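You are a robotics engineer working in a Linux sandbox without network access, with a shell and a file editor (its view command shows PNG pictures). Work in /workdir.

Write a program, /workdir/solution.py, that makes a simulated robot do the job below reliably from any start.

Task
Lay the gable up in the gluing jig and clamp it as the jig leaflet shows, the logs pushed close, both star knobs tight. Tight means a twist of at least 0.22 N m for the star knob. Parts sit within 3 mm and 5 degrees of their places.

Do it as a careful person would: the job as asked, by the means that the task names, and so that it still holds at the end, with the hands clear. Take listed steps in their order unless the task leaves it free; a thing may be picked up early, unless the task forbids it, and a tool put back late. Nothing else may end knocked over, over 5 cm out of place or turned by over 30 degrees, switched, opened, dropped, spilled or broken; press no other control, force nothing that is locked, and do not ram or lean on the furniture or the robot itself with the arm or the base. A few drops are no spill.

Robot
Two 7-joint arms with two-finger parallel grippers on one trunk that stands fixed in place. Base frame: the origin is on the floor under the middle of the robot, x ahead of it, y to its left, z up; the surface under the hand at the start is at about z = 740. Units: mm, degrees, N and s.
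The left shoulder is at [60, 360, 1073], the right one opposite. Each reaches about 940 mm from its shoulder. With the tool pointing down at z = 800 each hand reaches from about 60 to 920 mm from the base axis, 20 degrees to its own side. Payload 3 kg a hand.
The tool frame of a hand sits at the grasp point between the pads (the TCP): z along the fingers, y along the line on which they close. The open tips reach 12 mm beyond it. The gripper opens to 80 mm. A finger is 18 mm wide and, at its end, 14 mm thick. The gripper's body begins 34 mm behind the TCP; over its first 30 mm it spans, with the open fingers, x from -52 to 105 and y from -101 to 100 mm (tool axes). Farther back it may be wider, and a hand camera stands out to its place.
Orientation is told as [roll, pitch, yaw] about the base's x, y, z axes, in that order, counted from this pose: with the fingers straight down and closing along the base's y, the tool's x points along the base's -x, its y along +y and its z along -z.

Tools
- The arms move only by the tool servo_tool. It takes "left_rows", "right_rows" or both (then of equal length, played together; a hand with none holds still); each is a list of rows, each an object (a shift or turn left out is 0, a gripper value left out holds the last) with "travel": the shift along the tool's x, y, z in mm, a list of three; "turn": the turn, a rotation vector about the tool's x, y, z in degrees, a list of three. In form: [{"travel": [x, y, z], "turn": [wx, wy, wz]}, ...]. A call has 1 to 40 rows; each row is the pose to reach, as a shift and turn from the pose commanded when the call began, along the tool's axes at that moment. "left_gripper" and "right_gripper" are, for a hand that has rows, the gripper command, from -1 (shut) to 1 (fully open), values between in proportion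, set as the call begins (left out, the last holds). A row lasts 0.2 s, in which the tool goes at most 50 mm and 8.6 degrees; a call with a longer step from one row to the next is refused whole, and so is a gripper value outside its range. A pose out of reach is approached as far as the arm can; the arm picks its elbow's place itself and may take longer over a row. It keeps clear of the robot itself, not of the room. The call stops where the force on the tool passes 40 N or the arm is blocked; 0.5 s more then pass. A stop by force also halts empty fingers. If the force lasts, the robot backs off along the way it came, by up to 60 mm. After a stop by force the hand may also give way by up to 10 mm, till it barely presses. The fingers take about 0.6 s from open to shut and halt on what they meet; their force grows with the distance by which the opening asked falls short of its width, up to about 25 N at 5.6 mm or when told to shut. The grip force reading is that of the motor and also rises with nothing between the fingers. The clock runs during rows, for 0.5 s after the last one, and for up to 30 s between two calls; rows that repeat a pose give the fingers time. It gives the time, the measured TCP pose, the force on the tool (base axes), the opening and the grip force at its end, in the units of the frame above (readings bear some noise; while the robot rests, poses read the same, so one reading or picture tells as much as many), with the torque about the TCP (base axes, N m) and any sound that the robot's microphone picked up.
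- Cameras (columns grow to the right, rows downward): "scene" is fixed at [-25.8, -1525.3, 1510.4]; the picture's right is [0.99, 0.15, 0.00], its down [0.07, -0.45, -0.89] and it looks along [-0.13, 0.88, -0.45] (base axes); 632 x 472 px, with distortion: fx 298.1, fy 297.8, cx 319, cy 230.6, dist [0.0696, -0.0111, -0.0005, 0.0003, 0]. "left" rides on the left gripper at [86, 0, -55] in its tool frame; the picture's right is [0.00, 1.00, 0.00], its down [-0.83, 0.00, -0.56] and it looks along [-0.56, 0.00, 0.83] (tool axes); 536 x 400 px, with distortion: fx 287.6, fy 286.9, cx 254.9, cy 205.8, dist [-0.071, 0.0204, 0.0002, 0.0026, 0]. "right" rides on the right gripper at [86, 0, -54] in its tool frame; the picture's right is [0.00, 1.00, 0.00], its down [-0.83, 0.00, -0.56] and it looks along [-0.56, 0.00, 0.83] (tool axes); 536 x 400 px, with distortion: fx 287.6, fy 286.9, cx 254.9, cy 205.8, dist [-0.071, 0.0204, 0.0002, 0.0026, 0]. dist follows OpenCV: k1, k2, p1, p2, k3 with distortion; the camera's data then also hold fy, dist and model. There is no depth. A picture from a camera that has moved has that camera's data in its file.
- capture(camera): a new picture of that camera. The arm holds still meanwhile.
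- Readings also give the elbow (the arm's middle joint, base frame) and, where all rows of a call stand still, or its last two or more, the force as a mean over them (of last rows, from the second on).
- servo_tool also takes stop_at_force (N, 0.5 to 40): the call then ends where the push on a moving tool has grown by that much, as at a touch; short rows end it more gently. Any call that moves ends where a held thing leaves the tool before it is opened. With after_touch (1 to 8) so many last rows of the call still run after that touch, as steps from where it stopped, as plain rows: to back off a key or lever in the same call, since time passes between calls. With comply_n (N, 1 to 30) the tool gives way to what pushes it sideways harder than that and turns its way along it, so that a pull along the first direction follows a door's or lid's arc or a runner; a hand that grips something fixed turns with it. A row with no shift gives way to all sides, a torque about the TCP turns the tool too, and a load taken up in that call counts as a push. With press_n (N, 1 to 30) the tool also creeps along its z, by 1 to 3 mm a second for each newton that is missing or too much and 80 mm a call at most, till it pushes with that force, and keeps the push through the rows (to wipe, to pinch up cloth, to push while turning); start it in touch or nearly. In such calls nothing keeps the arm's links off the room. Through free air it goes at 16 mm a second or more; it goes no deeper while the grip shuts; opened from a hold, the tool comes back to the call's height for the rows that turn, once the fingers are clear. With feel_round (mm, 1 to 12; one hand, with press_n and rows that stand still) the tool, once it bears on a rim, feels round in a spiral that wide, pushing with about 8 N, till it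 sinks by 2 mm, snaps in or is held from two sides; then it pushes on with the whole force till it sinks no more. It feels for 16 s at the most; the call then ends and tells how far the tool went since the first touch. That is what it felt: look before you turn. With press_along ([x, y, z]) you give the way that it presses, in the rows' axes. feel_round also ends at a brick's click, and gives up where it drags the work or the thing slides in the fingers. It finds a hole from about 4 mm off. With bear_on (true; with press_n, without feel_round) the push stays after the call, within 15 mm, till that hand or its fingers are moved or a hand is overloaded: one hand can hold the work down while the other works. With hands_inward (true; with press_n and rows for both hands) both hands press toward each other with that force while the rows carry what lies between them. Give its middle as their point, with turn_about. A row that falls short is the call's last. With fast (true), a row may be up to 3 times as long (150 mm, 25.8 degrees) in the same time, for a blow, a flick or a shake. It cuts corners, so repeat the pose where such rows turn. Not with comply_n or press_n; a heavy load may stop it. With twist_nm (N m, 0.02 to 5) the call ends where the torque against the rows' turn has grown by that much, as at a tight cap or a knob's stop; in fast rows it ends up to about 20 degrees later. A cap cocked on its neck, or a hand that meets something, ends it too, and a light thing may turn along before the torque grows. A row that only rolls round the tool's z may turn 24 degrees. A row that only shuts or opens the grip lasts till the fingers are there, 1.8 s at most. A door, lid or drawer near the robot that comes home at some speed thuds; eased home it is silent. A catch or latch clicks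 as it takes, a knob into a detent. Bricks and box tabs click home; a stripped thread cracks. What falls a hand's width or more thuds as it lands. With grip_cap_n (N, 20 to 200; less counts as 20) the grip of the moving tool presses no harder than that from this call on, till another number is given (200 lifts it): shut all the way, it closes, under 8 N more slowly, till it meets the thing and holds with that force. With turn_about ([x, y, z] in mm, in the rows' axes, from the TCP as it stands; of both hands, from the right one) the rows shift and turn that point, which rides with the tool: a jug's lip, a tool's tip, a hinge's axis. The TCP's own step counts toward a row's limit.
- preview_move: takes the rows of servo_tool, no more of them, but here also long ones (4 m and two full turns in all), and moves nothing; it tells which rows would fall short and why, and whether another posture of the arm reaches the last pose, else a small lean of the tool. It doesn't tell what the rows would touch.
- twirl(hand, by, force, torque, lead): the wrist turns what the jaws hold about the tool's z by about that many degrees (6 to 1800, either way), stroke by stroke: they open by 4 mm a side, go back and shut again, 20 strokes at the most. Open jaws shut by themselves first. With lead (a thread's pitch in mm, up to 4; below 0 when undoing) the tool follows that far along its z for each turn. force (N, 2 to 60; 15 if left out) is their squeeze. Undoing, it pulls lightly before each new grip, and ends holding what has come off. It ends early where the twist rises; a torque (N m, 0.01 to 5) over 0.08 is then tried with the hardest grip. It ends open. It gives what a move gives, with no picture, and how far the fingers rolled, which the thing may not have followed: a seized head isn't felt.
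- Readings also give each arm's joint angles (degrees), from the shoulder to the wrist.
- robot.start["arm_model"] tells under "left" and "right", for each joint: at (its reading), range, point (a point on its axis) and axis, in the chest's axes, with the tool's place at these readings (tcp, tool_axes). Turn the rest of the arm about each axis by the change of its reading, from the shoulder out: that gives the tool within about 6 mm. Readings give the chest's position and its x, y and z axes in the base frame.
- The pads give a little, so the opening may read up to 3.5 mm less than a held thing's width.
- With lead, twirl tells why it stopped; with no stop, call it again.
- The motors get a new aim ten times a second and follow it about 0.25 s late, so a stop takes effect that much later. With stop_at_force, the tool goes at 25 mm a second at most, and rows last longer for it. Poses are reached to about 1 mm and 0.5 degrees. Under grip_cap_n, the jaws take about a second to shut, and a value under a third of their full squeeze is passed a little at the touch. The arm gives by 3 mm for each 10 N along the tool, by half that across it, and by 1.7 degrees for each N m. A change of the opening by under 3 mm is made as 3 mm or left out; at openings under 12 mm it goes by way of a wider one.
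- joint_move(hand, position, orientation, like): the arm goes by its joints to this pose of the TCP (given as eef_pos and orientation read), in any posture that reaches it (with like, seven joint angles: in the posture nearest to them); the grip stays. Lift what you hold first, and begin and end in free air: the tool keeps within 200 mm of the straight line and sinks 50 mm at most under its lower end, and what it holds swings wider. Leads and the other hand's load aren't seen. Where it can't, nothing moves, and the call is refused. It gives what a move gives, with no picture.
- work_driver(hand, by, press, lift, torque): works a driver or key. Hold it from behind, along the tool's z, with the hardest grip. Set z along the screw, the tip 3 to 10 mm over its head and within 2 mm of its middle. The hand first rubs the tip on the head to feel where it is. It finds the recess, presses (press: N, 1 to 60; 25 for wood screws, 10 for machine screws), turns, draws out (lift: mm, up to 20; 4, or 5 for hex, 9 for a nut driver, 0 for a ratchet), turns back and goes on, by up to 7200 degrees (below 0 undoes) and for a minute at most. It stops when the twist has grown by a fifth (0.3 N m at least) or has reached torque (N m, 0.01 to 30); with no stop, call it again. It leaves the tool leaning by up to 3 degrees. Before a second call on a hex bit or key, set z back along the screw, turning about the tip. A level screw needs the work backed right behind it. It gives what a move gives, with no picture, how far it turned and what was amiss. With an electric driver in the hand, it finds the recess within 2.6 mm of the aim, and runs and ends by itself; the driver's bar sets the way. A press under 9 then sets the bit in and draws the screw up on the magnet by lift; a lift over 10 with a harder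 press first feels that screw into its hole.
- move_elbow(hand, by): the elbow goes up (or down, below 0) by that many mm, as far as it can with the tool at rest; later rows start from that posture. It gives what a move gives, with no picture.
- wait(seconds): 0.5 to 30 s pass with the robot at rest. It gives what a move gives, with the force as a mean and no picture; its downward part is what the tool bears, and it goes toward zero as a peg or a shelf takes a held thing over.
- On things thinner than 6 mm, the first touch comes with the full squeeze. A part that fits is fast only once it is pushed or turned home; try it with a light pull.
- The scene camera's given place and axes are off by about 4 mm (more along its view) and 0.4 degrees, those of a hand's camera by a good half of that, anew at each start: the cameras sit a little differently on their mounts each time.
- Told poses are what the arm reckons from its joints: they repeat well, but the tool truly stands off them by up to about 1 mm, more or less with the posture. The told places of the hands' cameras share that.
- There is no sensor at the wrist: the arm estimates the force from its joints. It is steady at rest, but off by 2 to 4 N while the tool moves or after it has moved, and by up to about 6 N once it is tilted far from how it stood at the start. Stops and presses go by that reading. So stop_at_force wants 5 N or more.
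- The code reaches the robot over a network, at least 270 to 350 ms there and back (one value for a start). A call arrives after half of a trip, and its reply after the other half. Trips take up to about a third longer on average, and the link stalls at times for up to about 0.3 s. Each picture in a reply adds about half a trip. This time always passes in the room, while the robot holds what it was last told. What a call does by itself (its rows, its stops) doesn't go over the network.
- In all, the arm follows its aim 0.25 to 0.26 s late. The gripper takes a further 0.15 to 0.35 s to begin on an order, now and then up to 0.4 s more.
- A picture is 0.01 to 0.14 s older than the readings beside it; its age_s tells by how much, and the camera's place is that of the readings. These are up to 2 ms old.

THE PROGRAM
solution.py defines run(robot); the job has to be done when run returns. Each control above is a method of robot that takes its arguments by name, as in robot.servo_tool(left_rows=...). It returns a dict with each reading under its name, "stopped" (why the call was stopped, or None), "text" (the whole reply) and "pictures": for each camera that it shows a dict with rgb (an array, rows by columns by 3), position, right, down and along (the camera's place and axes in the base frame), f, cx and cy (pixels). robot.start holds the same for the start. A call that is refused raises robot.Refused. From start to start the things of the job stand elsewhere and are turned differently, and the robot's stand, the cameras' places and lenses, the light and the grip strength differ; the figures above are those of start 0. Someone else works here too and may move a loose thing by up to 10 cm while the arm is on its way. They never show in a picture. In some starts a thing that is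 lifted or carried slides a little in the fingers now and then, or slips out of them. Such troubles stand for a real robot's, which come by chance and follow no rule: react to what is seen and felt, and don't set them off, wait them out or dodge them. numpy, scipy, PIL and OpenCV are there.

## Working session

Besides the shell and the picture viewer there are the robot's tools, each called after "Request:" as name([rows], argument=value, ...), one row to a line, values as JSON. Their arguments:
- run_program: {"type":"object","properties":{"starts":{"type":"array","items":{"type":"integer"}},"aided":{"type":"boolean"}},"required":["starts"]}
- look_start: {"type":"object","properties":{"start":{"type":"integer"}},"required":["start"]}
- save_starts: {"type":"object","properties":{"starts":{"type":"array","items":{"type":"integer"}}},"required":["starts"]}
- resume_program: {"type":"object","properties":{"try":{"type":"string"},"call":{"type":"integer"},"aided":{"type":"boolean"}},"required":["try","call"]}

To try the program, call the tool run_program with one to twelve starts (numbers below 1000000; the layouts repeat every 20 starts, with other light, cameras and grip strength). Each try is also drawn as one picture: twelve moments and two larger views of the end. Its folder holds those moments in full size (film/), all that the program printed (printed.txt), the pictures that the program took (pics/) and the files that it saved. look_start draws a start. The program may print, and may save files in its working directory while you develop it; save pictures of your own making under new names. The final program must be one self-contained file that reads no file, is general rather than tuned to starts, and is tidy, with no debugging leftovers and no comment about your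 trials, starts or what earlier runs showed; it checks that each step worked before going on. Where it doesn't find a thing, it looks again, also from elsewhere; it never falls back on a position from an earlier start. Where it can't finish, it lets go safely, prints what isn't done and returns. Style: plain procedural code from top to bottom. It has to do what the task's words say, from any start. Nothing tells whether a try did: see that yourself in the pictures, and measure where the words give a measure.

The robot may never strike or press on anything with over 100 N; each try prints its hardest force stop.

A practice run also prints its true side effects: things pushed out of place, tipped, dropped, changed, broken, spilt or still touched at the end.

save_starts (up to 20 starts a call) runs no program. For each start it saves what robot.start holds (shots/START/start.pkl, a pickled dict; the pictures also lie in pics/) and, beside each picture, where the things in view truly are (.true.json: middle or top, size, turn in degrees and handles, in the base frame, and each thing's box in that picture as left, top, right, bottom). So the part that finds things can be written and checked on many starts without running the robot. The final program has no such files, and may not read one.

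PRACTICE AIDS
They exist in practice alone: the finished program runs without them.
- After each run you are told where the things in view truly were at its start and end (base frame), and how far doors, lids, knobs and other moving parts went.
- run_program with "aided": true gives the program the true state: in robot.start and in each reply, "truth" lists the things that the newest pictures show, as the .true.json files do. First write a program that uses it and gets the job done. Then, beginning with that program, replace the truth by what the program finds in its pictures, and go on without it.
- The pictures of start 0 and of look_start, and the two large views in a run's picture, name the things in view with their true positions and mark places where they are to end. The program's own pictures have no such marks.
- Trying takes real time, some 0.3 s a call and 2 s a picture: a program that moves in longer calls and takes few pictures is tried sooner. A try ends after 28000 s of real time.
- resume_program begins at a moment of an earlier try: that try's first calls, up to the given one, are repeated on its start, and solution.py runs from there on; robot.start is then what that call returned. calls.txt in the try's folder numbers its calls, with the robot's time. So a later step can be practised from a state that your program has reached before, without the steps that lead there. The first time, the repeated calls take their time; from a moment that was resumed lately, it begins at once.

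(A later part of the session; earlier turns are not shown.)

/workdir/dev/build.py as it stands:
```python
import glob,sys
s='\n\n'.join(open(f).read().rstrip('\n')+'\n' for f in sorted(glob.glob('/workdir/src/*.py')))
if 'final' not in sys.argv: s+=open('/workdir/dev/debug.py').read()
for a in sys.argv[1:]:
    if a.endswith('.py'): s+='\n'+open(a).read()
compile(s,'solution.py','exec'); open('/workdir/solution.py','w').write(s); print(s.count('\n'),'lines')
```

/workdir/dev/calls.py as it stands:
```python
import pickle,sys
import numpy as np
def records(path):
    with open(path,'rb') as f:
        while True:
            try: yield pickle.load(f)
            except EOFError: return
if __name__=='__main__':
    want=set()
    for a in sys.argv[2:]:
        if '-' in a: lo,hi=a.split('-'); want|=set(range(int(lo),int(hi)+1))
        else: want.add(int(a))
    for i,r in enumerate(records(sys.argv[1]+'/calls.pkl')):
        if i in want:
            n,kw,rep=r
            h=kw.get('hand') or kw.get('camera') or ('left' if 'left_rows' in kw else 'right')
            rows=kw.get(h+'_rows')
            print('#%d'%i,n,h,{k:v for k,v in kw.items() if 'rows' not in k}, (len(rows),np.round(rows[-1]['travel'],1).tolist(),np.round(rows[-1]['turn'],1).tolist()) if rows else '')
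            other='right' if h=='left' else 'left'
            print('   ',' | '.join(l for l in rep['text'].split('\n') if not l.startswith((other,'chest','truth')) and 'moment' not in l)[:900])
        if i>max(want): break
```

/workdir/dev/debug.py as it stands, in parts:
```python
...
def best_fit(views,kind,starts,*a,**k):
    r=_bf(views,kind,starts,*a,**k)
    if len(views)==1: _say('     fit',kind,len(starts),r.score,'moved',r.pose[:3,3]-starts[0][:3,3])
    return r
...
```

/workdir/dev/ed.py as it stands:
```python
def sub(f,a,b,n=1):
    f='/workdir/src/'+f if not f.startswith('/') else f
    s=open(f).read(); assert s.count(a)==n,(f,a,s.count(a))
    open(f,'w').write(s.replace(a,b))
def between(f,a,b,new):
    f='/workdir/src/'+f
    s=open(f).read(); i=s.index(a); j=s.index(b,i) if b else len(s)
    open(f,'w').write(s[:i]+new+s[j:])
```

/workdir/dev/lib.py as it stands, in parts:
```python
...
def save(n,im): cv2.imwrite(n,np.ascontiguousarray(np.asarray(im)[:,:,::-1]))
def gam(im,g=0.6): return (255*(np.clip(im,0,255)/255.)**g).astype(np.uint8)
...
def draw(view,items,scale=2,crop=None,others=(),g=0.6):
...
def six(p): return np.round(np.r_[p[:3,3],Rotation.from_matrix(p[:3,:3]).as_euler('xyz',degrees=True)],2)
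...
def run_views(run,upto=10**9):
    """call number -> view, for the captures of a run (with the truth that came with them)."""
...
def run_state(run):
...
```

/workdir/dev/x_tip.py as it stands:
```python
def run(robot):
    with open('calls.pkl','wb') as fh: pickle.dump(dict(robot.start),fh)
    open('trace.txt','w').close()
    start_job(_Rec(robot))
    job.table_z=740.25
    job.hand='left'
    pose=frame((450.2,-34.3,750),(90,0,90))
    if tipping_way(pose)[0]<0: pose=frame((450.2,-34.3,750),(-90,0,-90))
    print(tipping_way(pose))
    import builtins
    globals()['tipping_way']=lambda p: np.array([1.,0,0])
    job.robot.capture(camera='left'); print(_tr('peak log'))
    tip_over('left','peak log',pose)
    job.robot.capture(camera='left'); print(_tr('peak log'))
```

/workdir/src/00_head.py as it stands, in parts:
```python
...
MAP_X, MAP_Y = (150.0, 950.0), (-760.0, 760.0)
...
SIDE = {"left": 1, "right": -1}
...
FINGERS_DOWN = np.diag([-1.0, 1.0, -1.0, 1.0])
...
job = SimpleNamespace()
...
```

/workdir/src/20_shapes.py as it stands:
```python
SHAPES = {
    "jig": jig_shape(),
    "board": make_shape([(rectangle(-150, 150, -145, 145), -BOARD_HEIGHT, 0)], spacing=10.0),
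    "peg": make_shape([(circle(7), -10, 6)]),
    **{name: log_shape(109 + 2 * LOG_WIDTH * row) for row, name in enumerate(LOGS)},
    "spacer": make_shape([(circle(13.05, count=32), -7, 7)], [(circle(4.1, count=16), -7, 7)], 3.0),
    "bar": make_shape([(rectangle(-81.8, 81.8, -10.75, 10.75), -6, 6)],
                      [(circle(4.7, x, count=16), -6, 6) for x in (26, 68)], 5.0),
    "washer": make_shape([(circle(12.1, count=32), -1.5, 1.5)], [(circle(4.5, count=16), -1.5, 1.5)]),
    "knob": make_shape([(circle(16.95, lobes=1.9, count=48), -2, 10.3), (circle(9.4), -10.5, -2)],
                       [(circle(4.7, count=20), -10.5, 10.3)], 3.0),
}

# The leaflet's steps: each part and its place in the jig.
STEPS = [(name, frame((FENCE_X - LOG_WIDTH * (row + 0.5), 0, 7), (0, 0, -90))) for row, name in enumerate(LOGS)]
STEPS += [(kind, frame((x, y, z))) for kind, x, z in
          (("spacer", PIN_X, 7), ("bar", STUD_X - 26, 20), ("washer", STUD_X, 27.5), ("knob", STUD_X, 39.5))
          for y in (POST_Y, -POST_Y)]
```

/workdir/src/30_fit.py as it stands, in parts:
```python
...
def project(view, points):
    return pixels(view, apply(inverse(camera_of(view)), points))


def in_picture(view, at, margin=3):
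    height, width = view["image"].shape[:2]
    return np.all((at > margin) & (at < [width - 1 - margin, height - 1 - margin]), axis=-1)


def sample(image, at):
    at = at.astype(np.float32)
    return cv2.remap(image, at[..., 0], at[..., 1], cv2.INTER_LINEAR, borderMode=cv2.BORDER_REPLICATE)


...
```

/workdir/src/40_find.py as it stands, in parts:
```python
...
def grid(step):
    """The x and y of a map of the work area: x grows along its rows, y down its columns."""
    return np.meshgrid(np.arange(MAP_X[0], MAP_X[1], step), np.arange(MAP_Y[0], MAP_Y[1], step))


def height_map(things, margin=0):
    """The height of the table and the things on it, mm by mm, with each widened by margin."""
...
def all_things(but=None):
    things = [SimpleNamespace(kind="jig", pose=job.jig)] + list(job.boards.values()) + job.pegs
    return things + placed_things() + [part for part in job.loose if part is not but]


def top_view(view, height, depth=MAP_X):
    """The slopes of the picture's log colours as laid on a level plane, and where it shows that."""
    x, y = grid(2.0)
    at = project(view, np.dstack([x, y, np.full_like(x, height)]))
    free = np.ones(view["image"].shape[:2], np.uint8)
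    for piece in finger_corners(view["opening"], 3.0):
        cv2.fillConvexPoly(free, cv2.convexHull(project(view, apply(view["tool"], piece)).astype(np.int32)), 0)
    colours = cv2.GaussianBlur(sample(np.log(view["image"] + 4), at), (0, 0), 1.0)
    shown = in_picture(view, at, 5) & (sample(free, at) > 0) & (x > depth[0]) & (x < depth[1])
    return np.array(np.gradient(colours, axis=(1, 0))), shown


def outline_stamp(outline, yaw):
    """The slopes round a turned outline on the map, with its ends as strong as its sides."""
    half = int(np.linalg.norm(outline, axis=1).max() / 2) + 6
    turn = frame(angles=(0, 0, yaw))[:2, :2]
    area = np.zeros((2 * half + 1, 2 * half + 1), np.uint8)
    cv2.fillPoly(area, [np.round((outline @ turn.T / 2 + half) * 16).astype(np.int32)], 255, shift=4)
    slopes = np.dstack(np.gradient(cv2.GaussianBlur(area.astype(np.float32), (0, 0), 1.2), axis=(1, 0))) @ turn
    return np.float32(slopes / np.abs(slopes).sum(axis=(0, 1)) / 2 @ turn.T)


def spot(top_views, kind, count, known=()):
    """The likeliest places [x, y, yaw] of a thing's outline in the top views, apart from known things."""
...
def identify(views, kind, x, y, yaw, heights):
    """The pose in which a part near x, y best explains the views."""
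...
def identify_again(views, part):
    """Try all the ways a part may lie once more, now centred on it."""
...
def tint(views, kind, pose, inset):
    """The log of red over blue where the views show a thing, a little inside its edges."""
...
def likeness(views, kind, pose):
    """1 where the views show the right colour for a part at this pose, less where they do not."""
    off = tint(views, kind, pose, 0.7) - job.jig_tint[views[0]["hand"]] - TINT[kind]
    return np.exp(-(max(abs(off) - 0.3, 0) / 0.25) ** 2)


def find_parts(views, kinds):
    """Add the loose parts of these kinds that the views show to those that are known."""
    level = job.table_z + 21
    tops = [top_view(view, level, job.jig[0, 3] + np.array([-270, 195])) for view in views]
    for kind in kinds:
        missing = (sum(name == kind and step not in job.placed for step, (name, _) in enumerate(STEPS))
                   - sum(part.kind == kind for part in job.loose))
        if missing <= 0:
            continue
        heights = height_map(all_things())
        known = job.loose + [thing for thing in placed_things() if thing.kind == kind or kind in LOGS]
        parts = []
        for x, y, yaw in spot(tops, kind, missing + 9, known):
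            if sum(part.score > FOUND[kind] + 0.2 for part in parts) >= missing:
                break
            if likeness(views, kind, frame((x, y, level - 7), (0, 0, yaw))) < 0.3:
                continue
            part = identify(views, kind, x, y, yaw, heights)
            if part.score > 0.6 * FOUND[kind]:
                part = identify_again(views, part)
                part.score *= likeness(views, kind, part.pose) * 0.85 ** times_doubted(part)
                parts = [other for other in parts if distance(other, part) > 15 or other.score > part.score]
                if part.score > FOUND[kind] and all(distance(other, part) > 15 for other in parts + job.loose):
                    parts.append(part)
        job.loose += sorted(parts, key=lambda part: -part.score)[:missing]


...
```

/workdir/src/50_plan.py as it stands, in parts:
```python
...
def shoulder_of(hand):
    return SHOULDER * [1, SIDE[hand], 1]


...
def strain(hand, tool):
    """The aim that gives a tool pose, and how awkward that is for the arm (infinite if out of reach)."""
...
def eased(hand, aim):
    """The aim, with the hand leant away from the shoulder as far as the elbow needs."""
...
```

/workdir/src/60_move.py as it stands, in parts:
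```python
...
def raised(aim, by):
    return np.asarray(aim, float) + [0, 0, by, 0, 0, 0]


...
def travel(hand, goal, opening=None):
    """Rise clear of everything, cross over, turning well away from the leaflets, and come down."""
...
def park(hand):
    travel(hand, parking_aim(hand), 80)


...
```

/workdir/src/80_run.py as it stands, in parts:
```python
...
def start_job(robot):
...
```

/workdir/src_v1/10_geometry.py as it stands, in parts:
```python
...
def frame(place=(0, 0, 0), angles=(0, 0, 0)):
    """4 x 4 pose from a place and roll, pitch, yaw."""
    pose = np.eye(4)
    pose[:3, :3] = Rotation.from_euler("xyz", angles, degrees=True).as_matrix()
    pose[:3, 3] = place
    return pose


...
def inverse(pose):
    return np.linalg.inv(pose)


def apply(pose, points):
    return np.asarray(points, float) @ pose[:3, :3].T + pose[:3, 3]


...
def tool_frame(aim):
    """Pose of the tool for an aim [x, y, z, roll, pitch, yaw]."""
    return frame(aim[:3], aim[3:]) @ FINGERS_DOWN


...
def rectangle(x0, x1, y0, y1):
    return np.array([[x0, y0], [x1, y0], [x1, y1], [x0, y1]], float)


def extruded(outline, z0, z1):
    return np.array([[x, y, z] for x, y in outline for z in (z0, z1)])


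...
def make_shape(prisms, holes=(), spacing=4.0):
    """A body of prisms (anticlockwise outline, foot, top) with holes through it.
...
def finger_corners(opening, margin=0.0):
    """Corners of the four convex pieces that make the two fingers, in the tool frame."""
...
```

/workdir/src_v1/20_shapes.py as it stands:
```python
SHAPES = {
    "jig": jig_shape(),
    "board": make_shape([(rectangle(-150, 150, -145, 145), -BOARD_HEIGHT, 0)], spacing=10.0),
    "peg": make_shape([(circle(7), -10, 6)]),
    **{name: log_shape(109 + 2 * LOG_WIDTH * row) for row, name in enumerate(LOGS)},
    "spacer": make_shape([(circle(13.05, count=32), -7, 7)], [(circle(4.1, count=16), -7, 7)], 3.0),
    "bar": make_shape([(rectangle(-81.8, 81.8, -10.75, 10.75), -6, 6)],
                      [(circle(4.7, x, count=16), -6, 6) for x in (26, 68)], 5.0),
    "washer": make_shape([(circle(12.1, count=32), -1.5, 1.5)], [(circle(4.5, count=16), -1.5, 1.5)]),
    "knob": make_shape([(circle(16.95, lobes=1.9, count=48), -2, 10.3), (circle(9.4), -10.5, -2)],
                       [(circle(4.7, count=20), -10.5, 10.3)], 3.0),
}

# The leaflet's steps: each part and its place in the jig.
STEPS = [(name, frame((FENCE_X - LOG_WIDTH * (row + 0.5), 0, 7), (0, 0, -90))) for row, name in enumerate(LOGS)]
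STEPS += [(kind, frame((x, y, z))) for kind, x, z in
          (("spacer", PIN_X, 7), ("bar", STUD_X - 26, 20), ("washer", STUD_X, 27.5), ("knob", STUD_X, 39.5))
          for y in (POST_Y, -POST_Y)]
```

```bash
cd /workdir && python dev/calls.py runs/011_start136 2-5 | cut -c1-330; sed -i 's/frame((450.2,-34.3,750),(90,0,90))/frame((448.0,-34.3,750),(90,0,90))/; s/frame((450.2,-34.3,750),(-90,0,-90))/frame((448.0,-34.3,750),(-90,0,-90))/' dev/x_tip.py && python dev/build.py dev/x_tip.py
```

```text
#2 servo_tool left {'left_gripper': 0.3999999999999999} (3, [-14.5, -24.0, -0.1], [0.2, -0.0, 0.0])
    t: 100.9 | left_eef_pos: [426.5, -33.8, 781.5] | left_orientation: [-0.2, 0.1, -90.1] | left_contact_force: [0.2, -1.0, -1.8] | left_gripper_width: 56.0 | left_gripper_force: 0.0 | left_joint angles: [14.8, 33.6, 29.1, 126.3, -34.6, 28.1, -19.1] | left_elbow: [277.1, 261.0, 1296.1] | left joints allow a turn about the tool's
#3 servo_tool left {'stop_at_force': 7.0} (9, [-0.1, -0.2, 13.0], [-0.0, -0.0, 0.0])
    t: 103.4 | left_eef_pos: [426.3, -33.9, 771.9] | left_orientation: [-0.3, 0.0, -90.1] | left_contact_force: [0.6, 0.2, 1.6] | left_gripper_width: 56.0 | left_gripper_force: 0.0 | left_joint angles: [15.7, 34.9, 28.0, 125.8, -35.5, 27.3, -18.5] | left_elbow: [280.9, 258.0, 1289.9] | left joints allow a turn about the tool's z
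#4 servo_tool left {} (17, [0.0, 27.7, 5.2], [0.0, 0.0, 0.0])
    t: 107.7 | left_eef_pos: [453.4, -34.4, 766.4] | left_orientation: [-0.3, 0.0, -90.1] | left_contact_force: [-0.8, -0.1, 2.5] | left_gripper_width: 56.0 | left_gripper_force: 0.0 | left_joint angles: [15.0, 37.7, 27.3, 121.6, -35.2, 28.8, -21.0] | left_elbow: [293.2, 258.2, 1278.1] | left joints allow a turn about the tool's
#5 servo_tool left {} (4, [0.0, -0.1, -25.0], [0.0, -0.0, 0.0])
    t: 109.3 | left_eef_pos: [453.0, -34.4, 791.6] | left_orientation: [-0.3, 0.0, -90.1] | left_contact_force: [0.1, -0.1, 0.1] | left_gripper_width: 56.0 | left_gripper_force: 0.0 | left_joint angles: [13.1, 34.3, 29.8, 122.9, -32.8, 30.9, -22.7] | left_elbow: [281.9, 266.0, 1294.0] | left joints allow a turn about the tool's 
1456 lines
```

Request:
resume_program(try="010_start136", call=42, aided=true)

```text
start 136: the program ran to its end; ended at 110 s after 6 calls; force stops 0; side effects: none; picture: runs/012_start136/film.png
truly, at the start (base frame, mm): eaves mitered log middle [625.0, 271.0, 756.0], turned -90.0 degrees; lower mitered log middle [495.0, 287.0, 756.0], turned -90.0 degrees; upper mitered log middle [690.0, 263.0, 756.0], turned -90.0 degrees; peak mitered log middle [417.0, 277.0, 750.0], turned -108.0 degrees; heel spacer middle [640.0, -401.0, 756.0], turned 98.0 degrees; clamping bar middle [486.0, -281.0, 755.0], turned 92.0 degrees; thick washer middle [626.0, -253.0, 758.0], turned -92.0 degrees; heel spacer middle [689.0, -473.0, 756.0], turned -118.0 degrees; clamping bar middle [552.0, -439.0, 755.0], turned 107.0 degrees; thick washer middle [623.0, -323.0, 758.0], turned -92.0 degrees; star knob middle [691.0, -269.0, 759.0], turned -116.0 degrees; star knob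 middle [742.0, -413.0, 759.0], turned 40.0 degrees; gable stock board middle [600.0, 275.0, 744.0], turned -90.0 degrees; clamp board middle [603.0, -343.0, 751.0], turned -92.0 degrees; gluing jig middle [620.0, -30.0, 771.0], turned -90.0 degrees; jig leaflet middle [885.0, 20.0, 873.0], turned -90.0 degrees
truly, at the end (base frame, mm): lower mitered log middle [495.0, 287.0, 756.0], turned -90.0 degrees; upper mitered log middle [690.0, 263.0, 756.0], turned -90.0 degrees; peak mitered log middle [456.0, -35.0, 747.0], turned 90.0 degrees; heel spacer middle [640.0, -401.0, 756.0], turned 98.0 degrees; clamping bar middle [486.0, -281.0, 755.0], turned 92.0 degrees; heel spacer middle [689.0, -473.0, 756.0], turned -118.0 degrees; clamping bar middle [552.0, -439.0, 755.0], turned 107.0 degrees; star knob middle [691.0, -269.0, 759.0], turned -116.0 degrees; star knob middle [742.0, -413.0, 759.0], turned 40.0 degrees; gluing jig middle [620.0, -30.0, 771.0], turned -90.0 degrees; gable stock board middle [600.0, 275.0, 744.0], turned -90.0 degrees; clamp board middle [603.0, -343.0, 751.0], turned -92.0 degrees; jig leaflet middle [885.0, 20.0, 873.0], turned -90.0 degrees
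[ 1.00000000e+00 -2.22044605e-16  0.00000000e+00]
[([450.0, -35.0, 750.0], 90.0, 90)]
[([456.0, -35.0, 747.0], 90.0, 180)]
```

```bash
cd /workdir && sed -i 's/448.0,/452.2,/' dev/x_tip.py && python dev/build.py dev/x_tip.py
```

```text
1456 lines
```

Request:
resume_program(try="010_start136", call=42, aided=true)

```text
start 136: the program ran to its end; ended at 110 s after 6 calls; force stops 0; side effects: none; picture: runs/013_start136/film.png
truly, at the start (base frame, mm): eaves mitered log middle [625.0, 271.0, 756.0], turned -90.0 degrees; lower mitered log middle [495.0, 287.0, 756.0], turned -90.0 degrees; upper mitered log middle [690.0, 263.0, 756.0], turned -90.0 degrees; peak mitered log middle [417.0, 277.0, 750.0], turned -108.0 degrees; heel spacer middle [640.0, -401.0, 756.0], turned 98.0 degrees; clamping bar middle [486.0, -281.0, 755.0], turned 92.0 degrees; thick washer middle [626.0, -253.0, 758.0], turned -92.0 degrees; heel spacer middle [689.0, -473.0, 756.0], turned -118.0 degrees; clamping bar middle [552.0, -439.0, 755.0], turned 107.0 degrees; thick washer middle [623.0, -323.0, 758.0], turned -92.0 degrees; star knob middle [691.0, -269.0, 759.0], turned -116.0 degrees; star knob middle [742.0, -413.0, 759.0], turned 40.0 degrees; gable stock board middle [600.0, 275.0, 744.0], turned -90.0 degrees; clamp board middle [603.0, -343.0, 751.0], turned -92.0 degrees; gluing jig middle [620.0, -30.0, 771.0], turned -90.0 degrees; jig leaflet middle [885.0, 20.0, 873.0], turned -90.0 degrees
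truly, at the end (base frame, mm): lower mitered log middle [495.0, 287.0, 756.0], turned -90.0 degrees; upper mitered log middle [690.0, 263.0, 756.0], turned -90.0 degrees; peak mitered log middle [463.0, -35.0, 747.0], turned 90.0 degrees; heel spacer middle [640.0, -401.0, 756.0], turned 98.0 degrees; clamping bar middle [486.0, -281.0, 755.0], turned 92.0 degrees; heel spacer middle [689.0, -473.0, 756.0], turned -118.0 degrees; clamping bar middle [552.0, -439.0, 755.0], turned 107.0 degrees; star knob middle [691.0, -269.0, 759.0], turned -116.0 degrees; star knob middle [742.0, -413.0, 759.0], turned 40.0 degrees; gluing jig middle [620.0, -30.0, 771.0], turned -90.0 degrees; gable stock board middle [600.0, 275.0, 744.0], turned -90.0 degrees; clamp board middle [603.0, -343.0, 751.0], turned -92.0 degrees; jig leaflet middle [885.0, 20.0, 873.0], turned -90.0 degrees
[ 1.00000000e+00 -2.22044605e-16  0.00000000e+00]
[([450.0, -35.0, 750.0], 90.0, 90)]
[([463.0, -35.0, 747.0], 90.0, 180)]
```

```bash
cd /workdir && export OMP_NUM_THREADS=1 OPENBLAS_NUM_THREADS=1 && cat >> dev/lib.py <<'E'
def run_setup(run,upto=10**9):
    vs=run_views(run,upto); run_state(run); job.jig_tint={}
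    for h in SIDE:
        cal=[v for i,v in sorted(vs.items()) if v['hand']==h and 4<i<=21][:4]
        job.jig_tint[h]=tint(cal,'jig',job.jig,[.9,.9,0])
    return vs
E
cat > dev/t_lab.py <<'E'
exec(open('dev/lib.py').read())
vs=run_setup('runs/010_start136',140)
ims=[]
for a,b in ((47,49),(91,93),(134,136)):
    views=[vs[a],vs[b]]
    tops=[top_view(v,job.table_z+21,job.jig[0,3]+np.array([-270,195])) for v in views]
    heights=height_map(all_things())
    for x,y,yaw in spot(tops,'peak log',10,[]):
        lk=likeness(views,'peak log',frame((x,y,job.table_z+14),(0,0,yaw)))
        p=identify(views,'peak log',x,y,yaw,heights); q=identify_again(views,p)
        print(a,(x,y,round(yaw)),round(lk,2),six(p.pose),round(p.score,2),six(q.pose),round(q.score,2),round(likeness(views,'peak log',q.pose),2))
    t=best_fit(views,'peak log',[frame((457.4,-35,750),(r,0,90)) for r in (90,-90)],[3,3,3,6,6,6],whole=True); print('true',six(t.pose),t.score)
    if a==47: ims=[draw(v,[('peak log',frame((519.3,-32,777.3),(59,-7.3,94.7))),('peak log',t.pose)],scale=2) for v in views]
save('dev/o.png',np.hstack(ims))
E
python dev/t_lab.py
```

```text
47 (np.float64(532.0), np.float64(-30.0), 91) 1.0 [522.46 -31.43 773.64  55.18  -7.53  95.9 ] 0.22 [519.12 -31.83 777.49  59.09  -6.94  94.46] 0.48 1.0
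47 (np.float64(648.0), np.float64(-34.0), 267) 0.35 [ 645.3   -29.63  773.65   96.4    -8.51 -100.86] 0.09 [ 646.21  -29.91  772.83   98.66   -9.68 -102.05] 0.08 0.45
47 (np.float64(574.0), np.float64(-36.0), 0) 0.84 [574.57 -35.45 770.17  89.     2.42  -0.89] 0.06 [574.4  -35.38 770.37  88.95   2.54  -1.22] 0.07 0.73
47 (np.float64(618.0), np.float64(-98.0), 46) 0.52 [ 623.77 -101.91  775.01  -40.57   -0.22   45.62] 0.24 [ 625.07 -101.39  774.46  -40.48    0.35   45.05] 0.24 0.61
47 (np.float64(574.0), np.float64(-10.0), 0) 0.7 [575.64  -8.46 774.53  45.13   1.51  -0.4 ] 0.06 [575.29  -7.99 775.31  42.02   2.29  -2.96] 0.07 0.55
47 (np.float64(624.0), np.float64(34.0), 312) 0.35 [623.24  32.28 776.86  91.89  -0.08 -55.41] 0.06 [623.11  32.02 776.7   92.26  -0.32 -56.1 ] 0.06 0.74
47 (np.float64(600.0), np.float64(-116.0), 46) 0.6 [ 605.41 -120.04  773.72   38.49    0.27   44.86] 0.21 [ 606.07 -120.34  773.12   38.03    0.11   45.09] 0.21 0.81
47 (np.float64(584.0), np.float64(-132.0), 46) 0.56 [ 583.91 -127.38  775.16    4.47    6.33   40.24] 0.08 [ 583.41 -127.09  775.91    3.89    6.13   40.24] 0.08 0.75
47 (np.float64(574.0), np.float64(-60.0), 0) 0.86 [574.93 -60.28 770.02 -89.47  -2.75   0.32] 0.06 [575.26 -60.3  769.69 -89.34  -2.85   0.22] 0.06 0.81
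47 (np.float64(614.0), np.float64(-32.0), 267) 0.55 [613.61 -29.54 769.02   0.02   0.01 -89.98] 0.41 [613.6  -29.41 769.03   0.02   0.02 -89.87] 0.41 0.45
true [457.63 -34.6  751.17  89.32   0.28  90.03] 0.723254371591862
91 (np.float64(530.0), np.float64(-32.0), 91) 1.0 [521.04 -30.85 772.47  58.26   1.04  90.52] 0.33 [519.43 -30.89 774.87  58.59   0.    90.12] 0.51 1.0
91 (np.float64(646.0), np.float64(-34.0), 267) 0.28 [639.03 -31.1  775.53 116.77  -0.59 -90.71] 0.08 [637.78 -30.45 776.49 116.92  -1.02 -90.98] 0.15 0.32
91 (np.float64(574.0), np.float64(-36.0), 0) 0.79 [571.81 -36.06 771.46 -89.95  -1.82  -0.47] 0.05 [570.87 -36.13 772.53 -89.89  -1.37  -0.3 ] 0.06 0.65
91 (np.float64(598.0), np.float64(-118.0), 46) 0.49 [ 604.44 -121.27  772.27   38.67   -0.17   45.25] 0.22 [ 604.84 -122.32  771.38   37.96    0.17   44.81] 0.2 0.78
91 (np.float64(616.0), np.float64(-100.0), 46) 0.42 [ 621.15 -103.62  771.67   44.1     1.28   44.19] 0.23 [ 622.62 -103.65  769.66   48.      0.87   44.17] 0.29 0.53
91 (np.float64(622.0), np.float64(34.0), 312) 0.3 [621.8   33.04 777.19  88.56   4.33 -50.77] 0.02 [622.31  30.4  776.83  91.55   3.12 -52.05] 0.03 0.68
91 (np.float64(574.0), np.float64(-4.0), 0) 0.65 [575.31  -2.59 770.63 -93.37   0.5   -4.06] 0.05 [575.08  -2.1  770.79 -91.52   0.57  -2.69] 0.06 0.55
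91 (np.float64(528.0), np.float64(52.0), 91) 1.0 [528.65  50.12 769.15  -0.     0.01  90.19] 0.05 [528.65  50.01 769.14  -0.     0.01  90.16] 0.05 0.75
91 (np.float64(582.0), np.float64(-134.0), 46) 0.47 [ 576.06 -133.5   774.22   79.23   -3.51   47.73] 0.05 [ 575.42 -133.42  774.85   78.95   -4.48   48.86] 0.07 0.6
91 (np.float64(572.0), np.float64(-60.0), 0) 0.85 [571.69 -61.26 771.7   93.08   4.33   3.69] 0.04 [571.97 -62.72 770.96 -87.6   -2.29   3.  ] 0.05 0.8
true [457.34 -35.22 749.75  90.05   0.18  90.18] 0.791583943364866
134 (np.float64(530.0), np.float64(-32.0), 91) 1.0 [521.03 -31.78 772.51  58.6   -2.61  91.08] 0.43 [519.67 -30.18 774.51  58.87  -3.03  91.93] 0.52 1.0
134 (np.float64(646.0), np.float64(-34.0), 267) 0.28 [642.75 -30.51 774.54 -91.19  -1.45 -91.66] 0.08 [637.41 -30.93 778.24   0.    -0.01 -89.9 ] 0.1 0.36
134 (np.float64(574.0), np.float64(-36.0), 0) 0.8 [573.71 -37.75 769.37 -91.5   -2.75   0.11] 0.05 [573.99 -37.84 769.04 -91.4   -2.9    0.11] 0.05 0.67
134 (np.float64(584.0), np.float64(-132.0), 46) 0.48 [ 577.28 -130.81  775.65   78.63   -6.52   50.57] 0.11 [ 576.85 -130.86  775.94   78.44   -7.19   51.16] 0.13 0.62
134 (np.float64(528.0), np.float64(52.0), 91) 1.0 [528.67  50.07 769.15  -0.01   0.01  90.07] 0.05 [528.68  49.88 769.14  -0.01   0.01  90.05] 0.06 0.78
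134 (np.float64(600.0), np.float64(-116.0), 46) 0.49 [ 604.8  -121.05  772.29   38.57    0.19   44.81] 0.24 [ 605.18 -121.86  771.56   38.09    0.23   44.76] 0.23 0.79
134 (np.float64(574.0), np.float64(-14.0), 0) 0.67 [576.66 -13.83 773.49  42.45   3.27  -1.32] 0.04 [578.42 -15.31 772.47  87.5   -0.95  -2.88] 0.05 0.55
134 (np.float64(574.0), np.float64(-60.0), 0) 0.85 [573.58 -60.67 772.54 -89.63   1.05  -1.13] 0.06 [573.4  -60.77 772.72 -89.43   1.11  -1.02] 0.06 0.8
134 (np.float64(622.0), np.float64(-94.0), 228) 0.42 [ 621.36  -91.88  777.2    91.81   -0.63 -126.16] 0.04 [ 621.44  -91.51  777.07   91.88   -1.18 -125.69] 0.04 0.51
134 (np.float64(622.0), np.float64(34.0), 312) 0.3 [620.75  33.45 776.8   89.99   1.24 -53.84] 0.01 [620.86  32.72 776.53  89.58   0.64 -54.89] 0.03 0.67
true [455.59 -34.83 749.62  90.13   0.22  90.12] 0.8213041651815842
```

View /workdir/dev/o.png

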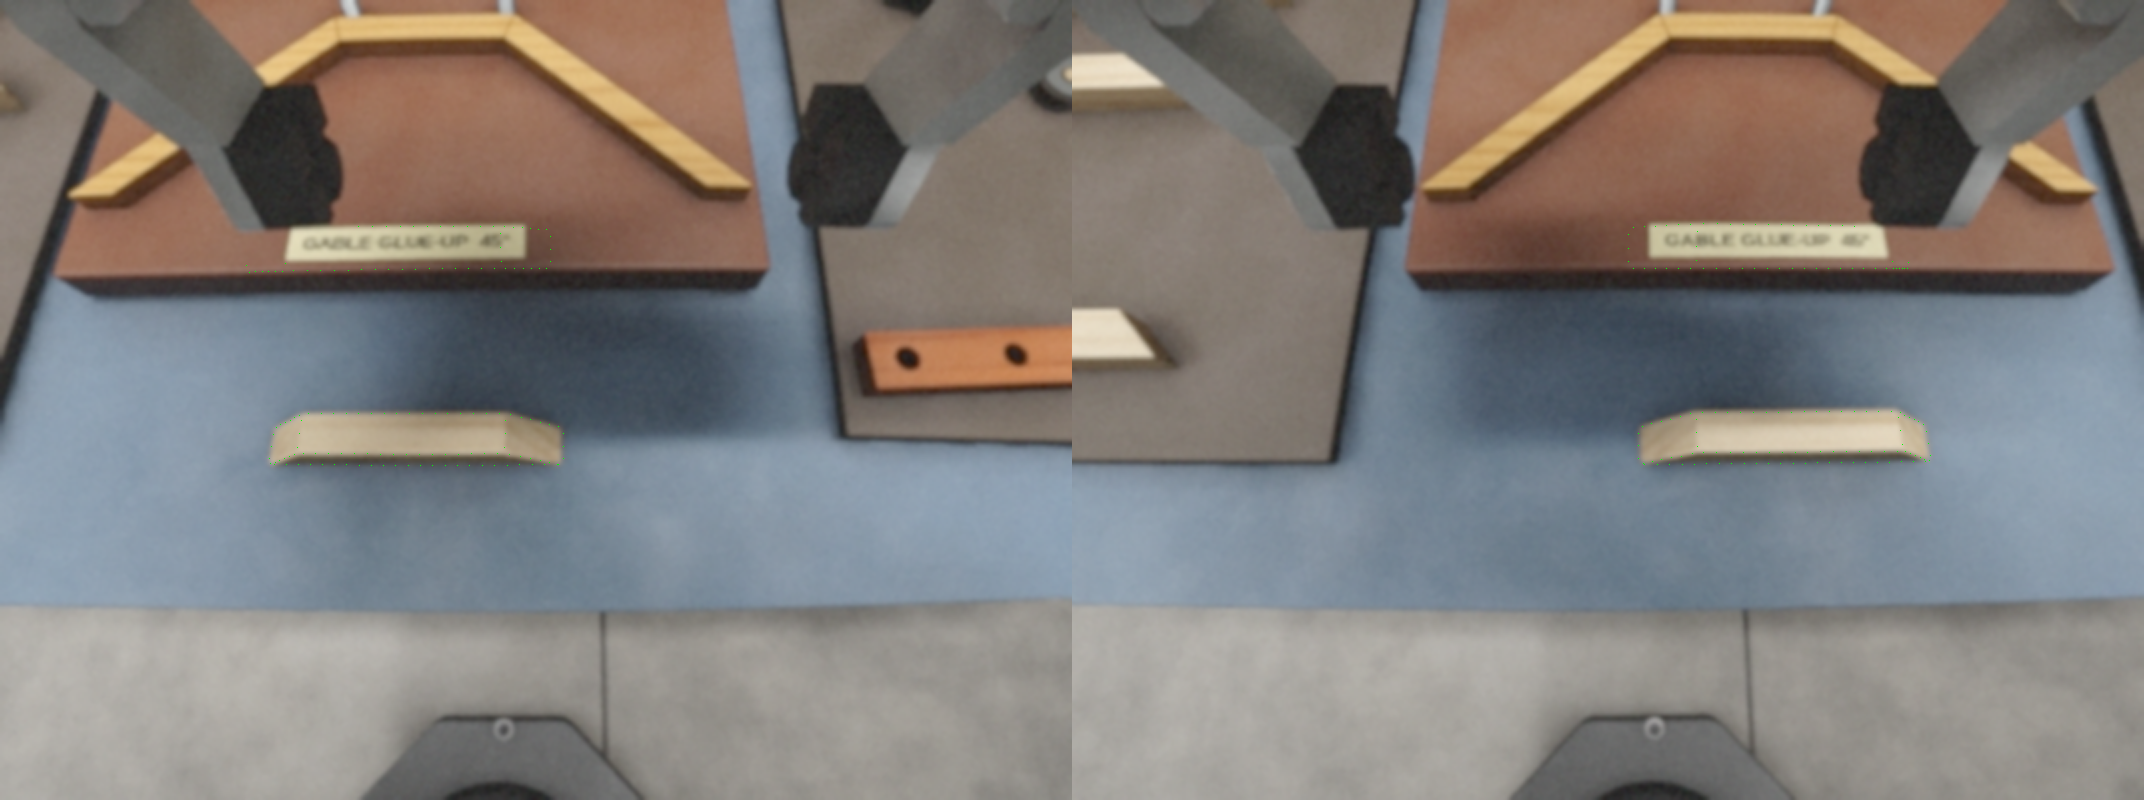

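```bash
cd /workdir && export OMP_NUM_THREADS=1 OPENBLAS_NUM_THREADS=1 && cat dev/t_find.py; cat > dev/t_lab2.py <<'E'
exec(open('dev/lib.py').read())
SHAPES['label']=make_shape([(rectangle(-7,7,-45,45),-0.1,0.1)])
ims=[]
for r in ('136','123','125','128','133','139'):
    run='runs/010_start'+r
    vs=run_setup(run,21)
    v=[v for i,v in sorted(vs.items()) if v['hand']=='left'][0]
    X,Y=np.meshgrid(np.arange(-110,-60,0.25),np.arange(-70,70,0.25))
    P=apply(job.jig,np.dstack([X,Y,0*X]))
    ims.append(gam(sample(v['image'],project(v,P))))
    g=ims[-1].astype(float)[...,1]; m=g>(np.percentile(g[:,80:130],90)+np.median(g[:,160:]))/2; m[:,:50]=0
    xs=X[0][m.mean(0)>0.3]; ys=Y[:,0][m.mean(1)>0.08]; print(r,xs.min(),xs.max(),ys.min(),ys.max())
save('dev/o.png',np.hstack(ims))
E
python dev/t_lab2.py
```

```text
exec(open('/workdir/dev/lib.py').read())
import time
M=load('dev/mounts.pkl')
for k,((s,h),(m,J)) in enumerate(M.items()):
    if len(sys.argv)>1 and h!=sys.argv[1]: continue
    T=load(f'runs/008_start{s}/truth.pkl'); t0=time.time()
    job.mount[h]=m; job.jig=J; job.table_z=J[2,3]-21; job.boards={}; job.pegs=[]; job.doubted=[]; job.loose=[]; job.placed={} if h=='left' else {k:STEPS[k][1] for k in range(4)}
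    job.jig_tint={h:tint([V(f'runs/008_start{s}/{h}_cal{k}.pkl') for k in range(4)],'jig',J,[.9,.9,0])}
    vs=[V(f'runs/008_start{s}/{h}_sur{k}.pkl') for k in range(4)]
    find_board(vs,1); b=job.boards.get(1); find_parts(vs,LOGS[::-1]+CLAMP_PARTS); line=[]
    for p in [b]+job.loose:
        tr=[t for t in T if all(w in t['name'] for w in p.kind.split())]
        t=min(tr,key=lambda t:np.linalg.norm(t['centre']-p.pose[:3,3])); e=np.linalg.norm((t['centre']-p.pose[:3,3])[:2 if p is b else 3])
        line.append('%s %.2f e%.1f'%(p.kind.split()[0],p.score,e)+(' T%d/%d'%(tilt_of(p.pose),t['tilt']) if max(tilt_of(p.pose),t['tilt'])>1.5 else '')+(' Y%d'%wrap(yaw_of(p.pose)-t['yaw']) if p is not b and not SHAPES[p.kind]['round'] and abs(wrap(yaw_of(p.pose)-t['yaw']))>1.5 else ''))
    print(s,h[0],round(time.time()-t0),'s',' | '.join(line),flush=True)
136 -95.0 -80.75 -45.25 45.25
123 -95.75 -81.0 -45.5 45.75
125 -95.0 -80.5 -45.75 44.75
128 -95.5 -81.0 -45.75 44.75
133 -95.0 -81.0 -45.25 44.75
139 -94.5 -81.0 -45.5 44.25
```

View /workdir/dev/o.png

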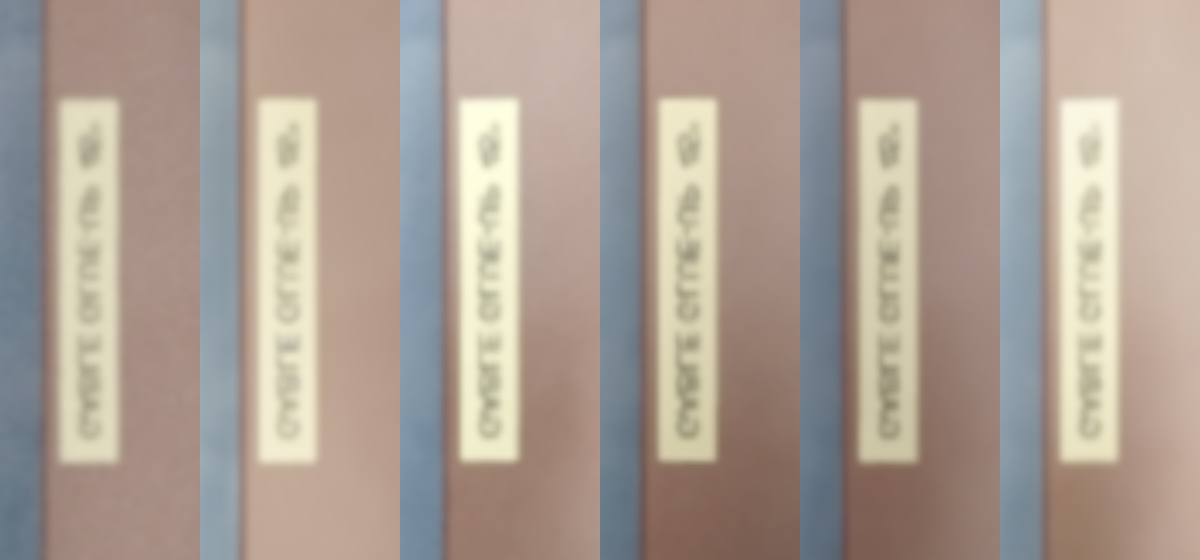

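```bash
cd /workdir && export OMP_NUM_THREADS=1 OPENBLAS_NUM_THREADS=1 && python - <<'E'
import sys; sys.path.insert(0,'dev')
from ed import *
between('40_find.py','def top_view','def outline_stamp','''def top_view(view, height, depth=MAP_X, left_out=()):
    """The slopes of the picture's log colours as laid on a level plane, and where it shows that."""
    x, y = grid(2.0)
    at = project(view, np.dstack([x, y, np.full_like(x, height)]))
    free = np.ones(view["image"].shape[:2], np.uint8)
    for piece in [apply(view["tool"], piece) for piece in finger_corners(view["opening"], 1.0)] + list(left_out):
        cv2.fillConvexPoly(free, cv2.convexHull(project(view, piece).astype(np.int32)), 0)
    colours = cv2.GaussianBlur(sample(np.log(view["image"] + 4), at), (0, 0), 1.0)
    shown = in_picture(view, at, 5) & (cv2.erode(sample(free, at), np.ones((5, 5))) > 0)
    return np.array(np.gradient(colours, axis=(1, 0))), shown & (x > depth[0]) & (x < depth[1])


''')
sub('40_find.py','''    tops = [top_view(view, level, job.jig[0, 3] + np.array([-270, 195])) for view in views]
''','''    fittings = [apply(job.jig, piece) for piece in SHAPES["jig"]["pieces"][1:] + [JIG_LABEL]]
    tops = [top_view(view, level, job.jig[0, 3] + np.array([-270, 195]), fittings) for view in views]
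''')
sub('20_shapes.py','''}

# The leaflet''','''}
JIG_LABEL = extruded(rectangle(-95, -81, -45, 45), 0, 0.2)

# The leaflet''')
E
sed -i 's/job.jig\[0,3\]+np.array(\[-270,195\]))/job.jig[0,3]+np.array([-270,195]),[apply(job.jig, piece) for piece in SHAPES["jig"]["pieces"][1:] + [JIG_LABEL]])/' dev/t_lab.py; python dev/t_lab.py | grep -v "0\.[01][0-9] [01]\.[0-9]*$"
```

```text
47 (np.float64(458.0), np.float64(-38.0), 267) 1.0 [457.63 -34.61 751.21  90.72  -0.3  -90.  ] 0.61 [457.62 -34.59 751.21  90.69  -0.32 -89.98] 0.65 1.0
47 (np.float64(484.0), np.float64(-254.0), 91) 0.01 [ 483.96 -254.04  750.19  -97.11   -1.26   92.36] 0.31 [ 483.9  -254.1   750.39  -97.14   -0.99   92.3 ] 0.33 0.01
47 (np.float64(554.0), np.float64(112.0), 46) 0.79 [551.58 112.98 759.33  87.47   1.85  49.58] 0.0 [551.58 113.11 759.37  87.42   2.06  49.76] 0.0 0.87
47 (np.float64(388.0), np.float64(36.0), 91) 0.99 [390.3   34.35 747.24   0.01  -0.    90.09] 0.06 [393.06  36.39 752.29  91.73  -2.59  90.05] 0.2 0.99
true [457.63 -34.6  751.17  89.32   0.28  90.03] 0.723254371591862
91 (np.float64(484.0), np.float64(-254.0), 91) 0.0 [ 482.61 -254.55  750.34  -97.58   -0.47   91.97] 0.3 [ 482.59 -254.42  750.39  -97.64   -0.6    92.07] 0.32 0.01
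91 (np.float64(458.0), np.float64(-32.0), 273) 1.0 [457.35 -35.21 749.74  89.98  -0.18 -89.82] 0.67 [457.35 -35.22 749.74  89.95  -0.18 -89.83] 0.71 1.0
91 (np.float64(554.0), np.float64(112.0), 46) 0.83 [553.64 112.96 760.34 -92.28   4.14  47.24] 0.01 [553.09 112.36 760.05  15.52   1.56  51.38] 0.0 0.76
true [457.34 -35.22 749.75  90.05   0.18  90.18] 0.791583943364866
134 (np.float64(484.0), np.float64(-254.0), 91) 0.0 [ 482.65 -254.38  750.01  -97.19   -1.09   92.19] 0.31 [ 482.62 -254.31  750.1   -97.23   -1.11   92.15] 0.34 0.01
134 (np.float64(576.0), np.float64(96.0), 0) 0.62 [ 574.87   90.91  768.67 -106.28   -0.38   -0.43] 0.04 [574.84  90.38 769.2   73.86   1.3    1.32] 0.1 0.71
134 (np.float64(456.0), np.float64(-32.0), 273) 1.0 [455.58 -34.82 749.64  89.83  -0.24 -89.89] 0.7 [455.58 -34.83 749.64  89.82  -0.24 -89.9 ] 0.73 1.0
true [455.59 -34.83 749.62  90.13   0.22  90.12] 0.8213041651815842
```

```bash
cd /workdir && grep -n -A14 "loose.*spacer" runs/010_start125/trace.txt | sed -n 1,34p | cut -c1-330
```

```text
58: 269 #115   loose bar [400,-215,755,0,0,-90] 0.79 | bar [304,-157,755,0,0,117] 0.79 | washer [470,-214,759,0,0,0] 0.80 | washer [470,-145,759,0,0,-1] 0.76 | spacer [290,-288,753,17,20,-138] 0.73 | spacer [519,-266,757,0,0,-1] 0.69 | knob [516,-348,759,0,0,2] 0.64 | knob [592,-283,760,0,0,-9] 0.62
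59- 282 #117      fit spacer 1 0.86 moved [-0.5, 0.6, 0.3]
60- 282 #117 grasp spacer right [518.8, -265.4, 764.8, 0.0, -0.0, 13.7] open 40.1 cost 1.12 
61- 290 #121 TOOK spacer [0.4, 0.0, 8.1, 180.0, -0.1, -164.9] w 24.8
62- 294 #123      fit spacer 1 0.76 moved [-0.6, -1.5, 0.6]
63- 294 #123 held [0.6, -0.7, 8.3, 179.8, -1.0, -164.9] world [546.6, 104.5, 836.4, -0.3, 0.9, 30.0] [([547.0, 104.0, 836.0], -21.0, 0)]
64- 294 #123      fit jig 1 0.57 moved [-0.8, 0.8, 0.0]
65- 294 #123   jig [469.3, 70.4, 760.8, 0.1, 0.1, -0.1] [([470.0, 70.0, 771.0], -90.0, 0)]
66- 297 #125    stop servo_tool [546.3, 106.0, 799.2] F [-0.5, 0.8, -1.6] w 24.8 stopped in row 7 (right hand): the force on the tool changed by as much as was asked; the commanded pose now l []
67- 299 #126    stop servo_tool [545.6, 105.7, 775.9] F [-2.6, -0.5, -1.5] w 24.4 stopped in row 3 (right hand): it sank and bears again, or is held from two sides; the commanded pose is now t []
68- 308 #128      fit spacer 1 0.4 moved [-1.2, -1.0, 1.7]
69- 308 #128      fit spacer 18 0.4 moved [-7.7, -7.5, 1.7]
70- 308 #128 held [0.3, -0.5, 7.8, 179.6, -1.7, -164.9] world [546.0, 105.5, 768.2, 0.4, 0.8, 30.1] [([546.0, 105.0, 768.0], -29.0, 0)]
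71- 308 #128 thread True [545.8, 105.9, 776.0, 0.5, -1.1, 45.2] [545.4, 106.1, 776.1, 0.0, -1.0, 45.0]
72- 314 #132      fit jig 1 0.52 moved [0.8, -0.5, -0.1]
--
85: 360 #149   loose bar [400,-215,755,0,0,-90] 0.78 | bar [304,-157,755,0,0,117] 0.75 | washer [470,-214,759,0,0,0] 0.83 | washer [470,-145,758,0,0,-1] 0.81 | spacer [290,-288,753,17,20,-137] 0.61 | knob [516,-348,759,0,0,2] 0.65 | knob [592,-283,759,0,0,-10] 0.60
86- 381 #154 closer spacer [289.9, -288.1, 753.8, 18.1, 20.0, -137.3] 0.78 [([290.0, -288.0, 752.0], 99.0, 27)]
87- 381 #154 grasp spacer left [286.3, -288.0, 761.0, 2.2, -26.6, -6.1] open 40.1 cost 4.17 
88- 381 #155    SHORT ['left hand out of reach, approached as far as the arm can: row 7 (row 7: the arm would meet the other arm; short by 6.0 mm and 3.0 degrees)']
89- 384 #155 MISHAP in take the left arm did not get there
90- 384 #156    SHORT ['left hand out of reach, approached as far as the arm can: row 5 (row 5: the arm would meet the other arm; short by 13.0 mm and 0.0 degrees)']
91- 391 #157 UNWOUND [-25.8, -7.9, -24.4, 122.6, -3.5, 64.8, -28.4]
92: 409 #166   loose bar [304,-157,755,0,0,117] 0.79 | bar [400,-215,755,0,0,-90] 0.78 | washer [470,-214,758,0,0,0] 0.84 | washer [470,-145,758,0,0,-1] 0.83 | spacer [290,-288,752,17,20,-137] 0.51 | knob [516,-348,759,0,0,1] 0.62 | knob [592,-283,759,0,0,-9] 0.60
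93- 430 #171 closer spacer [289.9, -288.0, 753.9, 18.0, 20.2, -137.6] 0.78 [([290.0, -288.0, 752.0], 99.0, 27)]
94- 430 #171 grasp spacer left [286.3, -287.9, 761.0, -5.1, -26.4, 10.4] open 40.1 cost 5.24 
95- 430 #172    SHORT ['left hand out of reach, approached as far as the arm can: row 8 (row 8: the arm would meet the other arm; short by 12.0 mm and 7.0 degrees)']
96- 433 #172 MISHAP in take the left arm did not get there
97- 433 #173    SHORT ['left hand out of reach, approached as far as the arm can: row 5 (row 5: the arm would meet the other arm; short by 26.0 mm and 0.0 degrees)']
98- 440 #174 UNWOUND [-25.2, -8.2, -24.9, 122.8, -3.9, 64.5, -28.4]
99- 456 #183   loose bar [304,-157,755,0,0,117] 0.81 | bar [400,-215,755,0,0,-90] 0.80 | washer [470,-215,758,0,0,0] 0.85 | washer [470,-145,758,0,0,0] 0.85 | knob [516,-349,759,0,0,2] 0.69 | knob [592,-283,759,0,0,-9] 0.64
100- 476 #191   loose bar [304,-157,755,0,0,117] 0.81 | bar [400,-215,755,0,0,-90] 0.80 | washer [470,-215,758,0,0,0] 0.85 | washer [470,-145,758,0,0,0] 0.85 | knob [516,-349,759,0,0,2] 0.69 | knob [592,-283,759,0,0,-9] 0.64
101- 494 #200   loose bar [304,-157,755,0,0,117] 0.81 | bar [400,-215,755,0,0,-90] 0.80 | washer [470,-215,758,0,0,0] 0.85 | washer [470,-145,758,0,0,0] 0.85 | knob [516,-349,759,0,0,2] 0.69 | knob [592,-283,759,0,0,-9] 0.64
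102- 512 #209   loose bar [304,-157,755,0,0,117] 0.81 | bar [400,-215,755,0,0,-90] 0.80 | washer [470,-215,758,0,0,0] 0.85 | washer [470,-145,758,0,0,0] 0.85 | knob [516,-349,759,0,0,2] 0.69 | knob [592,-283,759,0,0,-9] 0.64
```

```bash
cd /workdir && cat > dev/x_prev.py <<'E'
def run(robot):
    start_job(robot)
    rng=np.random.default_rng(1)
    out=[]
    for hand,other in (('left','right'),('right','left')):
        park(other)
        for own in (0,1):
            s=SIDE[hand]*(1 if own else -1)
            base=np.array([420,200*s,900,0,0,0.])
            travel(hand,eased(hand,base),80)
            n=0
            while n<45:
                goal=np.r_[rng.uniform(200,340),s*rng.uniform(200,420),765,rng.uniform(-20,20),rng.uniform(-35,35),0]
                bearing=np.degrees(np.arctan2(*(goal[:2]-shoulder_of(hand)[:2])[::-1]))
                tool=frame(goal[:3],goal[3:])@frame(angles=(0,0,bearing-45*SIDE[hand]+rng.uniform(-140,140)))@FINGERS_DOWN
                aim,cost=strain(hand,tool)
                if cost==np.inf: continue
                n+=1
                aims=[eased(hand,a) for a in list(np.linspace(job.aim[hand],raised(aim,60),24)[1:])+[raised(aim,30),aim]]
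                back=inverse(tool_frame(job.aim[hand]))
                rows=[{"travel":(back@tool_frame(a))[:3,3].tolist(),"turn":Rotation.from_matrix((back@tool_frame(a))[:3,:3]).as_rotvec(degrees=True).tolist()} for a in aims]
                r=robot.preview_move(**{hand+'_rows':rows})
                out.append((hand,own,aim,aims,r['text']))
        park(hand)
    pickle.dump(out,open('prev.pkl','wb'))
    print(out[0][-1]); print(list(r))
E
python dev/build.py dev/x_prev.py
```

```text
1470 lines
```

Request:
resume_program(try="010_start125", call=2, aided=true)

```text
start 125: the program ran to its end; ended at 101 s after 188 calls; force stops 0; side effects: none; picture: runs/014_start125/film.png
truly, at the start (base frame, mm): eaves mitered log middle [475.0, 371.0, 756.0], turned -90.0 degrees; lower mitered log middle [314.0, 327.0, 756.0], turned 131.0 degrees; upper mitered log middle [553.0, 314.0, 756.0], turned 90.0 degrees; peak mitered log middle [322.0, 456.0, 756.0], turned -178.0 degrees; heel spacer middle [519.0, -266.0, 756.0], turned -52.0 degrees; clamping bar middle [304.0, -157.0, 755.0], turned 117.0 degrees; thick washer middle [470.0, -145.0, 758.0], turned -90.0 degrees; clamping bar middle [400.0, -215.0, 755.0], turned -90.0 degrees; thick washer middle [470.0, -215.0, 758.0], turned -90.0 degrees; star knob middle [592.0, -283.0, 759.0], turned -70.0 degrees; star knob middle [516.0, -348.0, 759.0], turned 1.0 degrees; gluing jig middle [470.0, 70.0, 771.0], turned -90.0 degrees; clamp board middle [450.0, -235.0, 751.0], turned -90.0 degrees; gable stock board middle [450.0, 375.0, 744.0], turned -90.0 degrees; jig leaflet middle [723.0, 129.0, 873.0], turned -92.0 degrees; bed leaflet middle [739.0, -350.0, 873.0],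 turned -90.0 degrees
truly, at the end (base frame, mm): eaves mitered log middle [475.0, 371.0, 756.0], turned -90.0 degrees; lower mitered log middle [314.0, 327.0, 756.0], turned 131.0 degrees; upper mitered log middle [553.0, 314.0, 756.0], turned 90.0 degrees; peak mitered log middle [322.0, 456.0, 756.0], turned -178.0 degrees; clamping bar middle [304.0, -157.0, 755.0], turned 117.0 degrees; clamping bar middle [400.0, -215.0, 755.0], turned -90.0 degrees; star knob middle [592.0, -283.0, 759.0], turned -70.0 degrees; star knob middle [516.0, -348.0, 759.0], turned 1.0 degrees
left hand would fall short: row 17, 18, 19, 20, 21, 22, 23, 24, 25 (row 17: the arm would meet the other arm; short by 4.0 mm and 113.0 degrees; another posture of the arm reaches the last pose)
['stopped', 'text', 'every row is in reach', 'truth', 'pictures']
```

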